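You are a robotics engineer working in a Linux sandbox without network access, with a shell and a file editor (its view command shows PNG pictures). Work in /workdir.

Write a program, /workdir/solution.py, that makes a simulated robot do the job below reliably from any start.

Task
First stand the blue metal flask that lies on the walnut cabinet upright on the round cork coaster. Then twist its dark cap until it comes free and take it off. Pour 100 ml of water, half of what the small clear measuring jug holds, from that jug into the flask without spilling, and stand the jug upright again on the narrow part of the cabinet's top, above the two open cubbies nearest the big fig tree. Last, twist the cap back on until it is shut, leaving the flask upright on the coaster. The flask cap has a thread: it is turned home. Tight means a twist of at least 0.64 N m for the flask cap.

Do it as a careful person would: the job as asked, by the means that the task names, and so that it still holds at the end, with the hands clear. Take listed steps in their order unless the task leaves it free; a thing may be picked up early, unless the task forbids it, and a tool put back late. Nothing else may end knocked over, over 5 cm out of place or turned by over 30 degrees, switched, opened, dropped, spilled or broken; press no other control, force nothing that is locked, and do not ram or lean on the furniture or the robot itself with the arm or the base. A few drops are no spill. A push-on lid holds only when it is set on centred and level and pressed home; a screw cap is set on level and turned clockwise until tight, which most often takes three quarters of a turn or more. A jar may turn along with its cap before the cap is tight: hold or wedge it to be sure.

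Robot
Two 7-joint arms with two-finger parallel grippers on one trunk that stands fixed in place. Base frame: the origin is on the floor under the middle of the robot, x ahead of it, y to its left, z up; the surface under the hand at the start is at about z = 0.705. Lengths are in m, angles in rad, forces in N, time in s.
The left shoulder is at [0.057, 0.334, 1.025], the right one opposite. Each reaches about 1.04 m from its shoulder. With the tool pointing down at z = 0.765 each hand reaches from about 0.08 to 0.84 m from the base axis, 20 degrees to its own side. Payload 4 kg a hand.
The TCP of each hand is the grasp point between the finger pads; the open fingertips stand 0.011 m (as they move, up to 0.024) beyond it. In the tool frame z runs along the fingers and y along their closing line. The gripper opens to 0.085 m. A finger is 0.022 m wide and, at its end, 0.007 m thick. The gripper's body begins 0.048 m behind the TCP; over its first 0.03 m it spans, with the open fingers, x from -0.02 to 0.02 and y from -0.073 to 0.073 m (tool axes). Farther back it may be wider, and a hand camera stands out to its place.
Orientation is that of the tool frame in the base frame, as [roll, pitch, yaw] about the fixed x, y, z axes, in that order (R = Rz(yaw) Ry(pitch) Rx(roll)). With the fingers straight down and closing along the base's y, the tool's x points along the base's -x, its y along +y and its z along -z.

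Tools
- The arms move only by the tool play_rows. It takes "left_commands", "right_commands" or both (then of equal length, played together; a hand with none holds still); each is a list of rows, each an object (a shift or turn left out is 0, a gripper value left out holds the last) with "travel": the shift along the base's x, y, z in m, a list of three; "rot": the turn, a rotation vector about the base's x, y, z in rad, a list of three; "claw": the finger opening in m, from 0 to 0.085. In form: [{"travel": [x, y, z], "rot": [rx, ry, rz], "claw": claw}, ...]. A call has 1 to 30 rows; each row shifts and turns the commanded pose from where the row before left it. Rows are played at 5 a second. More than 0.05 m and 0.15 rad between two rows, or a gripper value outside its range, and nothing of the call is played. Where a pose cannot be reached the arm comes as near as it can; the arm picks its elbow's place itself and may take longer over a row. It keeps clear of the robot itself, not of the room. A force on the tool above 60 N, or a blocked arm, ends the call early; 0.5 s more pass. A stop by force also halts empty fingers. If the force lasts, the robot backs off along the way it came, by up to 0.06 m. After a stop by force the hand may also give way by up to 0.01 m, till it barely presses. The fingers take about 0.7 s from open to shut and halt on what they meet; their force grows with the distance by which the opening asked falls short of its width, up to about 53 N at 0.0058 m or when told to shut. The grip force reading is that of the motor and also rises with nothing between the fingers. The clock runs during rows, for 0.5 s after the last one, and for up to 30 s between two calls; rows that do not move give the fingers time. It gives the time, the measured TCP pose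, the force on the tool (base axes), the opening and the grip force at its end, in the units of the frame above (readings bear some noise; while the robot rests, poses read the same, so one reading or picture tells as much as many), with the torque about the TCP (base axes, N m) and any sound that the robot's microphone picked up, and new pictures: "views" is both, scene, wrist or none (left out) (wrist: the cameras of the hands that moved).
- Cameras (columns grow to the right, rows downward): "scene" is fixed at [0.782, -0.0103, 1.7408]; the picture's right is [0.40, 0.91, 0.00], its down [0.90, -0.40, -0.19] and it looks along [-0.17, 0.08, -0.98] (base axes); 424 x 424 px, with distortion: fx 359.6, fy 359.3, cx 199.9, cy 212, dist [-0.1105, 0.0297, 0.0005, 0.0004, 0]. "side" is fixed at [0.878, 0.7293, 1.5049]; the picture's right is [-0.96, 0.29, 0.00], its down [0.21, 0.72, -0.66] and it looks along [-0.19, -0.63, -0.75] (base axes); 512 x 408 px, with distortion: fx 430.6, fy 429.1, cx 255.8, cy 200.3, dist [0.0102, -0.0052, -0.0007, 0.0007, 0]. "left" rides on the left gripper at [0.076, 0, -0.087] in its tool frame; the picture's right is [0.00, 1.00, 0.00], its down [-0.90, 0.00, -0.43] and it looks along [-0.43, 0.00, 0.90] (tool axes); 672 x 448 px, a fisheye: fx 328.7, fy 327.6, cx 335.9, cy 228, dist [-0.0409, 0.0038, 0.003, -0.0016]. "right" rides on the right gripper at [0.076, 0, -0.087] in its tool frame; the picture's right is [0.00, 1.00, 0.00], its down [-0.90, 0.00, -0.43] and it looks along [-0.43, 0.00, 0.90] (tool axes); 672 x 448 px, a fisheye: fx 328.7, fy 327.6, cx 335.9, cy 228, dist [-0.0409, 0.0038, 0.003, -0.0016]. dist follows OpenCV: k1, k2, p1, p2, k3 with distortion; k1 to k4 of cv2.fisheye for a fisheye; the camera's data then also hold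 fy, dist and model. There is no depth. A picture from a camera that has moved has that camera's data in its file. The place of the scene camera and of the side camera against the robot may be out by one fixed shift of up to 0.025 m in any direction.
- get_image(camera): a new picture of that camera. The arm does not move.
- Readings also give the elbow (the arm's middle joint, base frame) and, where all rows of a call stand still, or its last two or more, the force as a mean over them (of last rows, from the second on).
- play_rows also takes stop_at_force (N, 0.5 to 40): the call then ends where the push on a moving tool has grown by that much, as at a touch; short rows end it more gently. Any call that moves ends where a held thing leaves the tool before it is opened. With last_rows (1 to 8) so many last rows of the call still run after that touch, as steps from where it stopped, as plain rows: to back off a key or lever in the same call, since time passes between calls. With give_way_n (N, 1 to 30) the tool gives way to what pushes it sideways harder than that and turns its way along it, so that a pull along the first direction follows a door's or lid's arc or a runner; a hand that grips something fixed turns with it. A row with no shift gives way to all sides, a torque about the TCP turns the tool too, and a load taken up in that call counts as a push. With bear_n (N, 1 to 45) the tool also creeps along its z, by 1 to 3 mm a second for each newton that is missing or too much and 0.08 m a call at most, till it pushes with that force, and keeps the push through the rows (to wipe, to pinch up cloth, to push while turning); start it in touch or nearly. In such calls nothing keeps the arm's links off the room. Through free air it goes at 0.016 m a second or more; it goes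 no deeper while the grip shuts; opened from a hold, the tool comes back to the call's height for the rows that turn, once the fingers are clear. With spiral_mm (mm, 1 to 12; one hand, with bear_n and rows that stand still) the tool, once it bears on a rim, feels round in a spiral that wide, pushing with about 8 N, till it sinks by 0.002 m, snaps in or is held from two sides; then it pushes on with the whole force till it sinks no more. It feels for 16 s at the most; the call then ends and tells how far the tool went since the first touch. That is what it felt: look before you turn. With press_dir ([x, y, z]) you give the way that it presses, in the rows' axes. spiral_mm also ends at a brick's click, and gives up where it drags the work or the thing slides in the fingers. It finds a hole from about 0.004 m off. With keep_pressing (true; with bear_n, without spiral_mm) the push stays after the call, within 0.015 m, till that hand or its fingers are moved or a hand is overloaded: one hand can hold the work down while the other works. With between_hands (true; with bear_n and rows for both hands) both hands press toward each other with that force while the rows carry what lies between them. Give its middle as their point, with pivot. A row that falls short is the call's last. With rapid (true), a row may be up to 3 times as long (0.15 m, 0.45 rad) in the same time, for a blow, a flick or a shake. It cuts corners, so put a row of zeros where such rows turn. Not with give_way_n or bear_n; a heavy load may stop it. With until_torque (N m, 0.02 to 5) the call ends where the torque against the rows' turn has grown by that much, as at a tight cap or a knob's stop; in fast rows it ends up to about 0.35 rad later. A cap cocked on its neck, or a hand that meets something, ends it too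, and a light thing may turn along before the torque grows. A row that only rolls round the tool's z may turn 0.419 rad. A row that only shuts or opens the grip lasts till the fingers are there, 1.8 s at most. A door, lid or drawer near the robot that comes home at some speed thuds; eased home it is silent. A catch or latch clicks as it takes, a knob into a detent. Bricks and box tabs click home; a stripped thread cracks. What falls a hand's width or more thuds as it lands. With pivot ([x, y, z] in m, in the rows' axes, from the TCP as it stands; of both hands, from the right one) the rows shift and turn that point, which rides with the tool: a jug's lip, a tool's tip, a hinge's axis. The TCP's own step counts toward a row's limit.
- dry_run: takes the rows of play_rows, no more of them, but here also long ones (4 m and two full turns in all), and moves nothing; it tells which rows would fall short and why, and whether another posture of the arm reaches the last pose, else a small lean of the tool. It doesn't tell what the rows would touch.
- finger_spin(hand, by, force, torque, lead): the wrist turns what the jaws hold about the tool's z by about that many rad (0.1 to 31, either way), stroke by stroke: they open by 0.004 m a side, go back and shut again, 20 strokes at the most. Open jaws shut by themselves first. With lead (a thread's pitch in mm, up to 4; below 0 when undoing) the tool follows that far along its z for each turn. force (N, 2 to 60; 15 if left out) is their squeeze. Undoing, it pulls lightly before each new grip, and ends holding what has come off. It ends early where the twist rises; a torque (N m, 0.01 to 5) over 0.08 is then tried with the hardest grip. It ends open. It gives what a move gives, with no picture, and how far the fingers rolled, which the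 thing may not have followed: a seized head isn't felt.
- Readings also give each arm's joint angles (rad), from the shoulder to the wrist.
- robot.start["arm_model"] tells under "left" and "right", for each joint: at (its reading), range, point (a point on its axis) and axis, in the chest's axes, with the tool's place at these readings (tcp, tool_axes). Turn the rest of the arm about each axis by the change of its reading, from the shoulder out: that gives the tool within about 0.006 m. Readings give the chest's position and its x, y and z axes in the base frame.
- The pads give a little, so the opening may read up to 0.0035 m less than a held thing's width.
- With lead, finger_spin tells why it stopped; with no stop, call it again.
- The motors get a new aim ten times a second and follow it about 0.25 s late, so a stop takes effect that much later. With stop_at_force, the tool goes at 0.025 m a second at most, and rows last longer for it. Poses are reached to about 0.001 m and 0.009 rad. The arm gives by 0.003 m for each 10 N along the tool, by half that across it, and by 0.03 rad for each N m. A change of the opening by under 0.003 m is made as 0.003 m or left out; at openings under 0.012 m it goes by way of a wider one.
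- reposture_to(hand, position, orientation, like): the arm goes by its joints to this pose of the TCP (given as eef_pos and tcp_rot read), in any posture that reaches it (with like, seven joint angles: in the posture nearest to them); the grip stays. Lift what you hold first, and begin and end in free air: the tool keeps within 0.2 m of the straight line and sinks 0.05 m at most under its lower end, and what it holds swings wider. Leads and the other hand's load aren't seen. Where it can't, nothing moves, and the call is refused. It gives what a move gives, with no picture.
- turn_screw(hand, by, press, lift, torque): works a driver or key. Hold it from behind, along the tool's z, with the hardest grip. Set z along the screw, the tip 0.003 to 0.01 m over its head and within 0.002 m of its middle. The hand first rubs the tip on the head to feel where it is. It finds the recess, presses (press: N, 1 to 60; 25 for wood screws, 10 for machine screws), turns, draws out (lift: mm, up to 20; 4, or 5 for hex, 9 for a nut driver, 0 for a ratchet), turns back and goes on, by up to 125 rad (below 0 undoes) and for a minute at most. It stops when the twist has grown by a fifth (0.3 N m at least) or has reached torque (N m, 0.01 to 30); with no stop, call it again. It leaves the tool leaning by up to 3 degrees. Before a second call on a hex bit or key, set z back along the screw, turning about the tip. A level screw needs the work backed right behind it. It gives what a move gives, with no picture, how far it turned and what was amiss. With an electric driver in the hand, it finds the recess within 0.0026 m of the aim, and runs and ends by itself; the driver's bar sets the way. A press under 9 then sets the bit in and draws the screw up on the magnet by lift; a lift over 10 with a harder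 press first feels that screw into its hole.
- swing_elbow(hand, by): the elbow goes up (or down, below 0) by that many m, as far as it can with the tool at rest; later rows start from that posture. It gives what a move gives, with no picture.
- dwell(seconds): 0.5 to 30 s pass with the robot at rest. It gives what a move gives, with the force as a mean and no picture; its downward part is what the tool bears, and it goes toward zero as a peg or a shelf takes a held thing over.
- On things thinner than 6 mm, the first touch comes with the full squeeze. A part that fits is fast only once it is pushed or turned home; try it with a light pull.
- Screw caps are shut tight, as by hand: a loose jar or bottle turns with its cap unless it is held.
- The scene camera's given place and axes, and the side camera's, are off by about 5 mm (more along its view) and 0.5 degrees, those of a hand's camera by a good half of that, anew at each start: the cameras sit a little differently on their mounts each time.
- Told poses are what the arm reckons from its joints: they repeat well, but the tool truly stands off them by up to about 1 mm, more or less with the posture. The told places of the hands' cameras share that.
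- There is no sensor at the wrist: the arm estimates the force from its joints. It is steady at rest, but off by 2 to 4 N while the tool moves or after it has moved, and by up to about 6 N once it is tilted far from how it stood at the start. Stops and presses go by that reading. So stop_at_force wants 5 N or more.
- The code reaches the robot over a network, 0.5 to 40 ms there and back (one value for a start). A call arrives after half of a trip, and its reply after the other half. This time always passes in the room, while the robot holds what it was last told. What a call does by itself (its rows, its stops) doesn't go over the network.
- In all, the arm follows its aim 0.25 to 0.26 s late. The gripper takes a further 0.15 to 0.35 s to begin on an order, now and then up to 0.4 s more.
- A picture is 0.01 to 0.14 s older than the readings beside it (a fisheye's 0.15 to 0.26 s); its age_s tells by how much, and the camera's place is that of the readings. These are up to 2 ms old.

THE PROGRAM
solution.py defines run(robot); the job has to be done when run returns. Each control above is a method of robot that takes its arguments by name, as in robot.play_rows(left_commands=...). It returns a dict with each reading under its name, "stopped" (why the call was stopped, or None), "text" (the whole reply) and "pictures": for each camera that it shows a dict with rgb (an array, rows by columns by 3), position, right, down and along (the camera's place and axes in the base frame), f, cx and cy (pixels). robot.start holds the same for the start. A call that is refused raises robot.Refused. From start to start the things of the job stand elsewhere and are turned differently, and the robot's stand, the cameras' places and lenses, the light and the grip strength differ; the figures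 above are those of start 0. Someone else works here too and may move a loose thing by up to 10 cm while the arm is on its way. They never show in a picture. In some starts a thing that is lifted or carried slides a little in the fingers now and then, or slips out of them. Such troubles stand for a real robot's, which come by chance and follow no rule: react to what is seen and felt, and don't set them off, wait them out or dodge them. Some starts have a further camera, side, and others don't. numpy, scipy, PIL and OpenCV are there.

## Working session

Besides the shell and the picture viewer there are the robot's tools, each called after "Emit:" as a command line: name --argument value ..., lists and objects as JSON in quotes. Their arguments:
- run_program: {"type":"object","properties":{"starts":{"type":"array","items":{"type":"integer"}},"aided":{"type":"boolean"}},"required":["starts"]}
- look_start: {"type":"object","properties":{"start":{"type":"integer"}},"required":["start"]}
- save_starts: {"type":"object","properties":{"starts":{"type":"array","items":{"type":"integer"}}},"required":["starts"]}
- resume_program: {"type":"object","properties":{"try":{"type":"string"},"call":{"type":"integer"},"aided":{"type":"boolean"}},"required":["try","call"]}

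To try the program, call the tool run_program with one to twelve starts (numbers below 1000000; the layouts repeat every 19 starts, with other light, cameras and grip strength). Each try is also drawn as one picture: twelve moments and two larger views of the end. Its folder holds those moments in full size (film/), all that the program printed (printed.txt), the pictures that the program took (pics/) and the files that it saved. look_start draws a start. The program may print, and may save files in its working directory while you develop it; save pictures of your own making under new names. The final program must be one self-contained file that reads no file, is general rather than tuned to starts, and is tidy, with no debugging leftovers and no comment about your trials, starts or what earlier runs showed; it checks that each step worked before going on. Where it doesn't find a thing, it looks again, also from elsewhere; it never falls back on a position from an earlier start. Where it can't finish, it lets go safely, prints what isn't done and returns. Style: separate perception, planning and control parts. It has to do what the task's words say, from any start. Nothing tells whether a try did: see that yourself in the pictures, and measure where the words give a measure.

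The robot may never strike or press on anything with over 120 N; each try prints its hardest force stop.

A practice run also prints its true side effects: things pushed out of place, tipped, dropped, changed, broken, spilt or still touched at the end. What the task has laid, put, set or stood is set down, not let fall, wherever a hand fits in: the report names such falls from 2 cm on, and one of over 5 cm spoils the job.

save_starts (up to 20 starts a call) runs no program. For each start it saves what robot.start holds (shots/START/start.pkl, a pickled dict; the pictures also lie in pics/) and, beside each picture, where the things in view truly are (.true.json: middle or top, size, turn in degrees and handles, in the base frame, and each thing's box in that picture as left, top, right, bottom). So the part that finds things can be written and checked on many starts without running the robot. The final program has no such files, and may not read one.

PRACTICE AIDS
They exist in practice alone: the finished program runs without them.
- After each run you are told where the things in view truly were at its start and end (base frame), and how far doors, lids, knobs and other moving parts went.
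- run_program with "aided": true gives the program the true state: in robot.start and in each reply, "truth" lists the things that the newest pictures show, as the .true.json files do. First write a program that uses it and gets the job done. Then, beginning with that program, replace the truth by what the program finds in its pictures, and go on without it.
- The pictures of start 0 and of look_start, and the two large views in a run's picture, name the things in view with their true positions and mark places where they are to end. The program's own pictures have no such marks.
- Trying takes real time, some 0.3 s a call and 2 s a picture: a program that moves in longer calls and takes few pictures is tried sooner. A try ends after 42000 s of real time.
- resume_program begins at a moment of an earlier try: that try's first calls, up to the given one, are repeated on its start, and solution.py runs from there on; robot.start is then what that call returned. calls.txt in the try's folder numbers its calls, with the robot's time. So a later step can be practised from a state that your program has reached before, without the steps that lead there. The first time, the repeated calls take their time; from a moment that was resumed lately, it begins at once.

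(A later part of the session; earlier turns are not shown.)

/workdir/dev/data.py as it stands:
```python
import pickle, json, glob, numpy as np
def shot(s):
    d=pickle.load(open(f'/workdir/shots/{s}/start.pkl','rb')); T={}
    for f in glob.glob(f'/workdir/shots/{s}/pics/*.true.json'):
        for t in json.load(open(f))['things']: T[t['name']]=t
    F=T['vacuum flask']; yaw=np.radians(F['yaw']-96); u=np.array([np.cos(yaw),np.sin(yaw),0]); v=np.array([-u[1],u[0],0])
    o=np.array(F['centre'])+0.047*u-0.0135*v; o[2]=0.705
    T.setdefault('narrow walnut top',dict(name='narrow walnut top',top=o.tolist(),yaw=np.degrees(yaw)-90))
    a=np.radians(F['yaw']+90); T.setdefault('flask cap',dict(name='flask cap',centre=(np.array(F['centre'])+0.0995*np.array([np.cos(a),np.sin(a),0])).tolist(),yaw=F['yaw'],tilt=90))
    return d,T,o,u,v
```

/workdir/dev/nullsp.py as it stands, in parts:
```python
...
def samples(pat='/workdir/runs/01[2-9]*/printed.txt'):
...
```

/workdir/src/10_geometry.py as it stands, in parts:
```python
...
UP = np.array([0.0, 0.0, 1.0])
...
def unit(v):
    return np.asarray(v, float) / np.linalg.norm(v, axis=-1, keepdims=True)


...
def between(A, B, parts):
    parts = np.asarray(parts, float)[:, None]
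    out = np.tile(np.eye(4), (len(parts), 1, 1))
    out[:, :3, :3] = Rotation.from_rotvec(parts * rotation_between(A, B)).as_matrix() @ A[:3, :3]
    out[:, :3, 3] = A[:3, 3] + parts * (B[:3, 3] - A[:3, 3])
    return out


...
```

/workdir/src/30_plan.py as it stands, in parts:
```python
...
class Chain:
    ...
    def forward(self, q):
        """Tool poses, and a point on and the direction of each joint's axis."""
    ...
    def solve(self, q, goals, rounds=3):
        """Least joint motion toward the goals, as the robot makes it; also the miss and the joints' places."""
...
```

```bash
cd /workdir; cat > dev/nullsp2.py <<'E'
from nullsp import *
def sw(c,q):
    T,p,a=c.forward(q[None]); p=p[0]; line=unit(p[5]-c.shoulder); side=unit(np.cross(UP,line)); e=p[3]-c.shoulder
    return np.degrees(np.arctan2(-c.inward*(e@side),e@np.cross(line,side))),p[3]
import collections; seen=collections.Counter()
for f,k,h,kind,q0,q1,A,B,n in samples():
    c=ch[h]; q=q0[None]; tr=[]
    for T in between(A,B,np.arange(1,n+1)/n): q=c.solve(q,T,4)[0]; tr.append(q[0])
    tr=np.array(tr); seen[f,kind]+=1
    if (kind=='S' and seen[f,kind]<=3 or np.abs(q1-q[0]).max()>0.15 and kind=='L'): print(f[4:],k,h,kind,n,q0,'sw0 %.0f sw1 %.0f pred %.0f'%(sw(c,q0)[0],sw(c,q1)[0],sw(c,q[0])[0]),'E0',sw(c,q0)[1],'E1',sw(c,q1)[1],'minq6 %.2f'%np.abs(tr[:,5]).min(),'maxstep %.2f'%np.abs(np.diff(tr,axis=0)).max())
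E
cd dev; OMP_NUM_THREADS=1 python3 nullsp2.py
```

```text
start19 37 l S 13 [ 0.03  1.13 -0.03  1.07  1.88 -1.35 -0.98] sw0 3 sw1 -30 pred -5 E0 [0.44 0.32 1.2 ] E1 [0.2  0.01 1.27] minq6 0.82 maxstep 0.26
start19 39 l S 12 [ 1.19  0.95  0.7   1.86 -0.73 -0.52 -0.14] sw0 -31 sw1 -16 pred -14 E0 [0.19 0.01 1.27] E1 [0.44 0.26 1.2 ] minq6 0.66 maxstep 0.26
start19 41 l S 13 [ 0.19  1.14  0.34  1.07  1.6  -1.54 -0.95] sw0 -16 sw1 -45 pred -26 E0 [0.44 0.26 1.2 ] E1 [ 0.16 -0.03  1.22] minq6 0.57 maxstep 0.28
start21 45 l S 13 [-0.15  1.32 -1.32  0.87  0.73  0.9   0.72] sw0 72 sw1 -24 pred -1 E0 [0.46 0.4  1.14] E1 [0.31 0.05 1.23] minq6 0.31 maxstep 0.24
start21 47 l S 12 [ 0.87  1.06  0.53  0.91  0.27  0.81 -1.19] sw0 -25 sw1 64 pred 64 E0 [0.3  0.05 1.23] E1 [0.46 0.39 1.16] minq6 0.21 maxstep 0.22
start21 49 l S 13 [-0.13  1.27 -1.17  0.87  0.54  0.86  0.8 ] sw0 64 sw1 -26 pred -19 E0 [0.46 0.39 1.16] E1 [0.3  0.05 1.23] minq6 0.25 maxstep 0.21
start24 33 l S 10 [ 0.    1.21 -0.68  0.64  0.08  0.81  0.84] sw0 39 sw1 -28 pred -28 E0 [0.45 0.34 1.18] E1 [0.36 0.09 1.19] minq6 0.38 maxstep 0.19
start24 35 l S 9 [ 0.7   1.16  0.58  0.68  0.04  0.8  -0.88] sw0 -28 sw1 39 pred 39 E0 [0.36 0.09 1.19] E1 [0.45 0.34 1.18] minq6 0.38 maxstep 0.21
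start24 37 l S 10 [-0.    1.21 -0.68  0.64  0.07  0.8   0.85] sw0 39 sw1 -26 pred -29 E0 [0.45 0.34 1.18] E1 [0.36 0.09 1.19] minq6 0.37 maxstep 0.19
start39 34 l S 7 [ 0.23  1.17 -0.41  0.64 -0.09  0.7   0.7 ] sw0 25 sw1 -26 pred -24 E0 [0.44 0.25 1.19] E1 [0.34 0.07 1.19] minq6 0.47 maxstep 0.20
start39 36 l S 7 [ 0.76  1.16  0.55  0.66 -0.09  0.71 -0.61] sw0 -26 sw1 28 pred 22 E0 [0.34 0.07 1.19] E1 [0.44 0.25 1.19] minq6 0.47 maxstep 0.20
start39 38 l S 7 [ 0.22  1.17 -0.48  0.65 -0.02  0.69  0.67] sw0 28 sw1 -22 pred -22 E0 [0.44 0.25 1.19] E1 [0.35 0.07 1.19] minq6 0.46 maxstep 0.20
start42 63 l S 7 [ 0.14  1.42 -1.38  0.76  1.1   0.61  0.27] sw0 78 sw1 1 pred 29 E0 [0.47 0.28 1.09] E1 [0.34 0.07 1.2 ] minq6 0.38 maxstep 0.37
start42 65 l S 7 [ 0.77  1.13  0.04  0.78  0.93  0.57 -1.25] sw0 0 sw1 76 pred 70 E0 [0.34 0.07 1.2 ] E1 [0.47 0.28 1.1 ] minq6 0.23 maxstep 0.34
start42 67 l S 7 [ 0.14  1.4  -1.34  0.77  1.05  0.59  0.29] sw0 75 sw1 -4 pred 23 E0 [0.47 0.28 1.1 ] E1 [0.33 0.06 1.2 ] minq6 0.34 maxstep 0.37
start47 30 l S 5 [ 0.1   1.36 -1.02  0.56  0.76  0.53  0.28] sw0 59 sw1 -0 pred 14 E0 [0.47 0.3  1.12] E1 [0.41 0.14 1.17] minq6 0.39 maxstep 0.30
start47 32 l S 5 [ 0.53  1.22  0.09  0.58  0.59  0.51 -0.84] sw0 -2 sw1 59 pred 50 E0 [0.4  0.13 1.17] E1 [0.47 0.3  1.12] minq6 0.33 maxstep 0.28
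start47 34 l S 5 [ 0.1   1.36 -1.03  0.56  0.78  0.53  0.27] sw0 59 sw1 -2 pred 14 E0 [0.47 0.3  1.12] E1 [0.4  0.13 1.17] minq6 0.38 maxstep 0.31
start48 31 l S 4 [ 0.23  1.25 -0.15  0.61 -0.59  0.34  0.83] sw0 11 sw1 -41 pred -37 E0 [0.45 0.24 1.16] E1 [0.39 0.1  1.14] minq6 0.22 maxstep 0.27
start48 33 l S 4 [ 0.64  1.3   0.85  0.65 -0.75  0.35 -0.08] sw0 -44 sw1 10 pred 5 E0 [0.39 0.09 1.13] E1 [0.45 0.24 1.16] minq6 0.24 maxstep 0.29
start48 35 l S 4 [ 0.23  1.24 -0.13  0.62 -0.63  0.33  0.86] sw0 10 sw1 -44 pred -41 E0 [0.45 0.24 1.16] E1 [0.39 0.09 1.13] minq6 0.21 maxstep 0.30
start50 37 r S 13 [ 0.88  0.82  0.41  1.24 -0.07  0.66 -0.49] sw0 -16 sw1 30 pred 31 E0 [ 0.26 -0.1   1.31] E1 [ 0.42 -0.26  1.23] minq6 0.55 maxstep 0.16
start50 39 r S 12 [ 0.2   1.08 -0.53  0.73 -0.04  1.23  1.28] sw0 30 sw1 -16 pred -17 E0 [ 0.42 -0.26  1.23] E1 [ 0.26 -0.1   1.31] minq6 0.55 maxstep 0.17
start50 41 r S 13 [ 0.88  0.81  0.42  1.25 -0.07  0.66 -0.49] sw0 -16 sw1 31 pred 31 E0 [ 0.26 -0.1   1.31] E1 [ 0.42 -0.27  1.23] minq6 0.55 maxstep 0.16
start53 32 l S 13 [ 0.16  1.37 -1.35  0.62  0.74  1.01  0.8 ] sw0 76 sw1 -19 pred 11 E0 [0.47 0.27 1.11] E1 [0.28 0.01 1.2 ] minq6 0.44 maxstep 0.24
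start53 34 l S 12 [ 0.98  1.14  0.42  0.66  0.33  0.96 -1.17] sw0 -19 sw1 62 pred 61 E0 [0.28 0.01 1.2 ] E1 [0.46 0.27 1.14] minq6 0.31 maxstep 0.21
start53 36 l S 13 [ 0.18  1.3  -1.09  0.62  0.44  0.97  0.9 ] sw0 61 sw1 -22 pred -15 E0 [0.46 0.27 1.14] E1 [0.28 0.01 1.19] minq6 0.34 maxstep 0.21
start56 32 l S 13 [-0.1   1.32 -1.32  0.87  0.72  0.9   0.73] sw0 72 sw1 -24 pred -2 E0 [0.46 0.38 1.14] E1 [0.29 0.04 1.24] minq6 0.30 maxstep 0.24
start56 34 l S 12 [ 0.93  1.05  0.53  0.92  0.28  0.82 -1.18] sw0 -24 sw1 63 pred 63 E0 [0.28 0.04 1.23] E1 [0.46 0.37 1.16] minq6 0.22 maxstep 0.22
start56 36 l S 13 [-0.08  1.26 -1.16  0.87  0.53  0.86  0.81] sw0 63 sw1 -25 pred -19 E0 [0.46 0.37 1.16] E1 [0.28 0.04 1.23] minq6 0.25 maxstep 0.21
start24 31 r L 6 [ 0.35  1.11 -0.24  0.9   2.28  0.13 -2.09] sw0 14 sw1 0 pred -3 E0 [ 0.42 -0.21  1.21] E1 [ 0.39 -0.18  1.24] minq6 0.02 maxstep 0.07
start24 32 r L 6 [ 0.45  1.03  0.04  0.86  2.6  -0.03 -2.63] sw0 0 sw1 11 pred 7 E0 [ 0.39 -0.18  1.24] E1 [ 0.41 -0.2   1.22] minq6 0.01 maxstep 0.02
start24 40 r L 6 [ 0.21  0.74 -0.34  1.8   2.97  0.61 -2.8 ] sw0 14 sw1 19 pred 13 E0 [ 0.34 -0.28  1.34] E1 [ 0.32 -0.31  1.35] minq6 0.48 maxstep 0.02
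start43 40 r L 6 [ 0.21  0.75 -0.34  1.79  2.97  0.61 -2.79] sw0 14 sw1 19 pred 13 E0 [ 0.34 -0.28  1.33] E1 [ 0.32 -0.3   1.35] minq6 0.48 maxstep 0.02
```

```bash
cd /workdir && wc -l src/* dev/* && cat build.sh && cat src/00_head* src/10_geometry*
```

```text
    14 src/00_head.py
   231 src/10_geometry.py
   156 src/20_views.py
   187 src/22_shapes.py
   217 src/25_eyes.py
   285 src/30_plan.py
   286 src/35_moves.py
   166 src/40_control.py
   182 src/45_crew.py
   419 src/50_job.py
     3 dev/C.pkl
    87 dev/aided.py
    48 dev/cam.py
    10 dev/data.py
    25 dev/e1.py
    26 dev/e2.py
    20 dev/e3.py
    13 dev/e4.py
    28 dev/e5.py
    25 dev/e6.py
     4 dev/ed.py
    39 dev/ex.py
    32 dev/fingers.py
    29 dev/fingers_ba.py
    34 dev/kin.py
    48 dev/lib0.py
     9 dev/looks.py
    90 dev/mock.py
     6 dev/mocks.sh
    25 dev/nullsp.py
    10 dev/nullsp2.py
    48 dev/pl.py
    17 dev/sheet.py
    24 dev/shp.py
     8 dev/starts.py
    40 dev/study.py
    16 dev/t_cab.py
    24 dev/t_cab2.py
     8 dev/t_end.py
     7 dev/t_flip.py
    11 dev/t_j5.py
    20 dev/t_j6.py
    34 dev/t_loc.py
    15 dev/t_start.py
    17 dev/t_trk.py
     7 dev/t_v.py
     8 dev/t_v2.py
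    13 dev/t_v3.py
    12 dev/t_w.py
    18 dev/torque.py
    31 dev/tune.py
    25 dev/tune2.py
    21 dev/why.py
  3178 total
#!/bin/bash
# build.sh [dev files..] : solution.py = src parts (+ dev parts)
cd /workdir; python3 - "$@" <<'P'
import sys,glob
parts=sorted(glob.glob('src/[0-9]*.py'))+sys.argv[1:]
open('solution.py','w').write('\n\n\n'.join(open(p).read().strip('\n') for p in parts).replace('Rotation\n\n\n#','Rotation\n\n#')+'\n')
P
python3 -m py_compile solution.py && wc -l solution.py
"""Stand the flask on the coaster, open it, pour 100 ml from the jug into it, put the jug away, shut the flask.

Parts: measures and geometry, perception, planning, control, and the job itself.
"""
import contextlib
import copy
import itertools

import cv2
import numpy as np
from scipy import ndimage
from scipy.optimize import brentq
from scipy.spatial.transform import Rotation

# ----------------------------------------------------------------------------------------------
# Measures of the things (m) and geometry
# ----------------------------------------------------------------------------------------------

HANDS = ("left", "right")
UP = np.array([0.0, 0.0, 1.0])
TOP_Z = 0.705
FULL_OPEN = 0.085

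COASTER_R, COASTER_H = 0.050, 0.006
FLASK_R, FLASK_H = 0.033, 0.2215
SHOULDER_H, MOUTH_H, NECK_R, BORE_R = 0.1795, 0.2022, 0.0272, 0.0233
CAP_H = 0.041

# Jug frame: origin in the middle of its foot, x toward the spout, z up.
JUG_H, JUG_FLOOR, JUG_FOOT_R, JUG_RIM_R = 0.145, 0.0038, 0.0497, 0.0583
JUG_FLARE = (JUG_RIM_R - JUG_FOOT_R) / JUG_H
JUG_LIP = np.array([0.072, 0.0, JUG_H])
SPILL_X, HANDLE_X, HANDLE_SLANT = 0.0564, -0.095, 0.036

rad = np.radians

# The hand's camera in the tool frame.
CAMERA_AT, CAMERA_DIP = np.array([0.0763, 0.0, -0.0866]), rad(25.5)
CAMERA_ALONG = np.array([-np.sin(CAMERA_DIP), 0.0, np.cos(CAMERA_DIP)])
CAMERA_MOUNT = np.vstack([np.column_stack([(0, 1, 0), np.cross(CAMERA_ALONG, (0, 1, 0)), CAMERA_ALONG, CAMERA_AT]), (0, 0, 0, 1)])


def other(hand):
    return HANDS[1 - HANDS.index(hand)]


def unit(v):
    return np.asarray(v, float) / np.linalg.norm(v, axis=-1, keepdims=True)


def level(yaw):
    """Horizontal unit vector with this bearing."""
    return np.array([np.cos(yaw), np.sin(yaw), 0.0])


def bearing(v):
    return float(np.arctan2(v[1], v[0]))


def wrap(angle):
    return (angle + np.pi) % (2 * np.pi) - np.pi


def turn(x=0.0, y=0.0, z=0.0):
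    return Rotation.from_rotvec([x, y, z]).as_matrix()


def pose(p=(0.0, 0.0, 0.0), R=np.eye(3)):
    T = np.eye(4)
    T[:3, :3], T[:3, 3] = R, p
    return T


def inverse(T):
    return pose(-T[:3, :3].T @ T[:3, 3], T[:3, :3].T)


def apply(T, points):
    """Points (n, 3) or one point under one pose or a stack of poses."""
    points = np.asarray(points, float)
    moved = points @ np.swapaxes(T[..., :3, :3], -1, -2)
    return moved + (T[..., :3, 3] if points.ndim == 1 else T[..., None, :3, 3])


def shifted(T, shift):
    return pose(T[:3, 3] + shift, T[:3, :3])


def backed(T, distance):
    """A tool pose drawn back along its fingers."""
    return shifted(T, -distance * T[:3, 2])


def facing(yaw, pitch, roll=0.0):
    """Tool axes with the fingers at this bearing and dip; without roll the camera is on top."""
    return turn(z=yaw) @ turn(y=pitch) @ np.array([[0.0, 0, 1], [0, -1, 0], [1, 0, 0]]) @ turn(z=roll)


def rotation_between(A, B):
    return Rotation.from_matrix(B[:3, :3] @ A[:3, :3].T).as_rotvec()


def gap(A, B):
    """Distance and angle between two poses."""
    return np.linalg.norm(B[:3, 3] - A[:3, 3]), np.linalg.norm(rotation_between(A, B))


def differs(A, B, distance, angle):
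    return max(np.divide(gap(A, B), (distance, angle))) > 1


def between(A, B, parts):
    parts = np.asarray(parts, float)[:, None]
    out = np.tile(np.eye(4), (len(parts), 1, 1))
    out[:, :3, :3] = Rotation.from_rotvec(parts * rotation_between(A, B)).as_matrix() @ A[:3, :3]
    out[:, :3, 3] = A[:3, 3] + parts * (B[:3, 3] - A[:3, 3])
    return out


def densify(keys, step, swing):
    """Poses through the keys, the first included, no further apart than step and swing."""
    out = [keys[0][None]]
    for A, B in zip(keys, keys[1:]):
        distance, angle = gap(A, B)
        n = max(1, int(np.ceil(max(distance / step, angle / swing))))
        out.append(between(A, B, np.arange(1, n + 1) / n))
    return np.concatenate(out)


def sweep(A, B, long_way=False):
    """Keys from A to B on which the fingers swing the short way while the tool rolls about them."""
    axis = np.cross(A[:3, 2], B[:3, 2])
    swing = axis / max(np.linalg.norm(axis), 1e-9) * np.arctan2(np.linalg.norm(axis), A[:3, 2] @ B[:3, 2])
    roll = bearing((turn(*swing) @ A[:3, :3]).T @ B[:3, 0])
    roll -= long_way * np.copysign(2 * np.pi, roll)
    return [pose(A[:3, 3] + f * (B[:3, 3] - A[:3, 3]), turn(*f * swing) @ A[:3, :3] @ turn(z=f * roll))
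            for f in np.linspace(0, 1, 7)]


def standing(foot, yaw=0.0):
    return pose(foot, turn(z=yaw))


def at_height(T, z):
    return shifted(T, (z - T[2, 3]) * UP)


def lean(T):
    return float(np.arccos(np.clip(T[2, 2], -1, 1)))


def lies(T):
    return lean(T) > rad(45)


def ring(radius, z, angles):
    angles = np.asarray(angles, float)
    return np.stack([radius * np.cos(angles), radius * np.sin(angles), z + 0 * angles], -1)


def around(n):
    return np.arange(n) * 2 * np.pi / n


def fractions(n):
    return (np.arange(n) + 0.5) / n


def span(a, b):
    """Distance between two points as seen from above."""
    return np.linalg.norm((a - b)[..., :2], axis=-1)


def jug_radius(z):
    return JUG_FOOT_R + JUG_FLARE * z


def inner_radius(z):
    return jug_radius(z) - 0.0019


def volume_to(height):
    """Water (ml) in the upright jug when it stands this high."""
    low, high = inner_radius(JUG_FLOOR), inner_radius(height)
    return 1e6 * np.pi * (height - JUG_FLOOR) * (low ** 2 + low * high + high ** 2) / 3


def volume_kept(tilt):
    """The most water (ml) that the jug keeps at this tilt: what lies below the level of its spout."""
    z = JUG_FLOOR + (JUG_H - JUG_FLOOR) * fractions(200)
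    shore = np.clip((SPILL_X - (JUG_H - z) / np.tan(tilt)) / inner_radius(z), -1, 1)
    sections = inner_radius(z) ** 2 * (np.arccos(shore) - shore * np.sqrt(1 - shore ** 2))
    return 1e6 * sections.mean() * (JUG_H - JUG_FLOOR)


class Cabinet:
    """The L-shaped top: origin in the middle of its narrow part, back toward the wall, left along the wall."""

    HALF_DEPTH, HALF_LENGTH, WING_DEPTH, WING_USED = 0.188, 0.331, 0.79, 0.30

    def __init__(self, origin, back):
        self.origin, self.back, self.left = origin, back, np.cross(UP, back)
        plant, cloth = self.point(-0.03, -0.88), self.point(0.01, -0.60)
        # Posts to keep off: the corner with the plant, the cloth before it, and the robot's own trunk.
        self.clutter = np.array([(*plant[:2], 0.23, TOP_Z + 0.5), (*cloth[:2], 0.11, TOP_Z + 0.055), (0.0, 0.0, 0.15, 2.0)])

    @property
    def frame(self):
        return standing(self.origin, bearing(self.back))

    def point(self, back, left):
        return self.origin + np.multiply.outer(back, self.back) + np.multiply.outer(left, self.left)

    def margin(self, points, narrow_only=False):
        """How far points lie inside the outline of the top's part that is in use."""
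        u, v = (points - self.origin) @ self.back, (points - self.origin) @ self.left
        end = self.HALF_LENGTH + (0 if narrow_only else self.WING_USED)
        strip = np.minimum(self.HALF_DEPTH - np.abs(u), np.minimum(self.HALF_LENGTH - v, v + end))
        if narrow_only:
            return strip
        wing = np.min([self.HALF_DEPTH - u, u - self.HALF_DEPTH + self.WING_DEPTH, -self.HALF_LENGTH - v, v + end], 0)
        return np.maximum(strip, wing)

    def spots(self, margin, narrow_only=False, step=0.05):
        grid = self.point(*np.meshgrid(np.arange(-0.6, 0.2, step), np.arange(-0.7, 0.35, step))).reshape(-1, 3)
        return grid[self.margin(grid, narrow_only) >= margin]


class World:
    """Where the things are. A thing that is in a hand, or left out of a plan, is None."""

    def __init__(self, cabinet):
        self.cabinet = cabinet
        self.coaster = self.flask = self.cap = self.jug = None
        self.capped = True

    @property
    def seat(self):
        """The middle of the coaster's upper face."""
        return self.coaster[:3, 3]

    def but(self, **changes):
        changed = copy.copy(self)
        changed.__dict__.update(changes)
        return changed
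```

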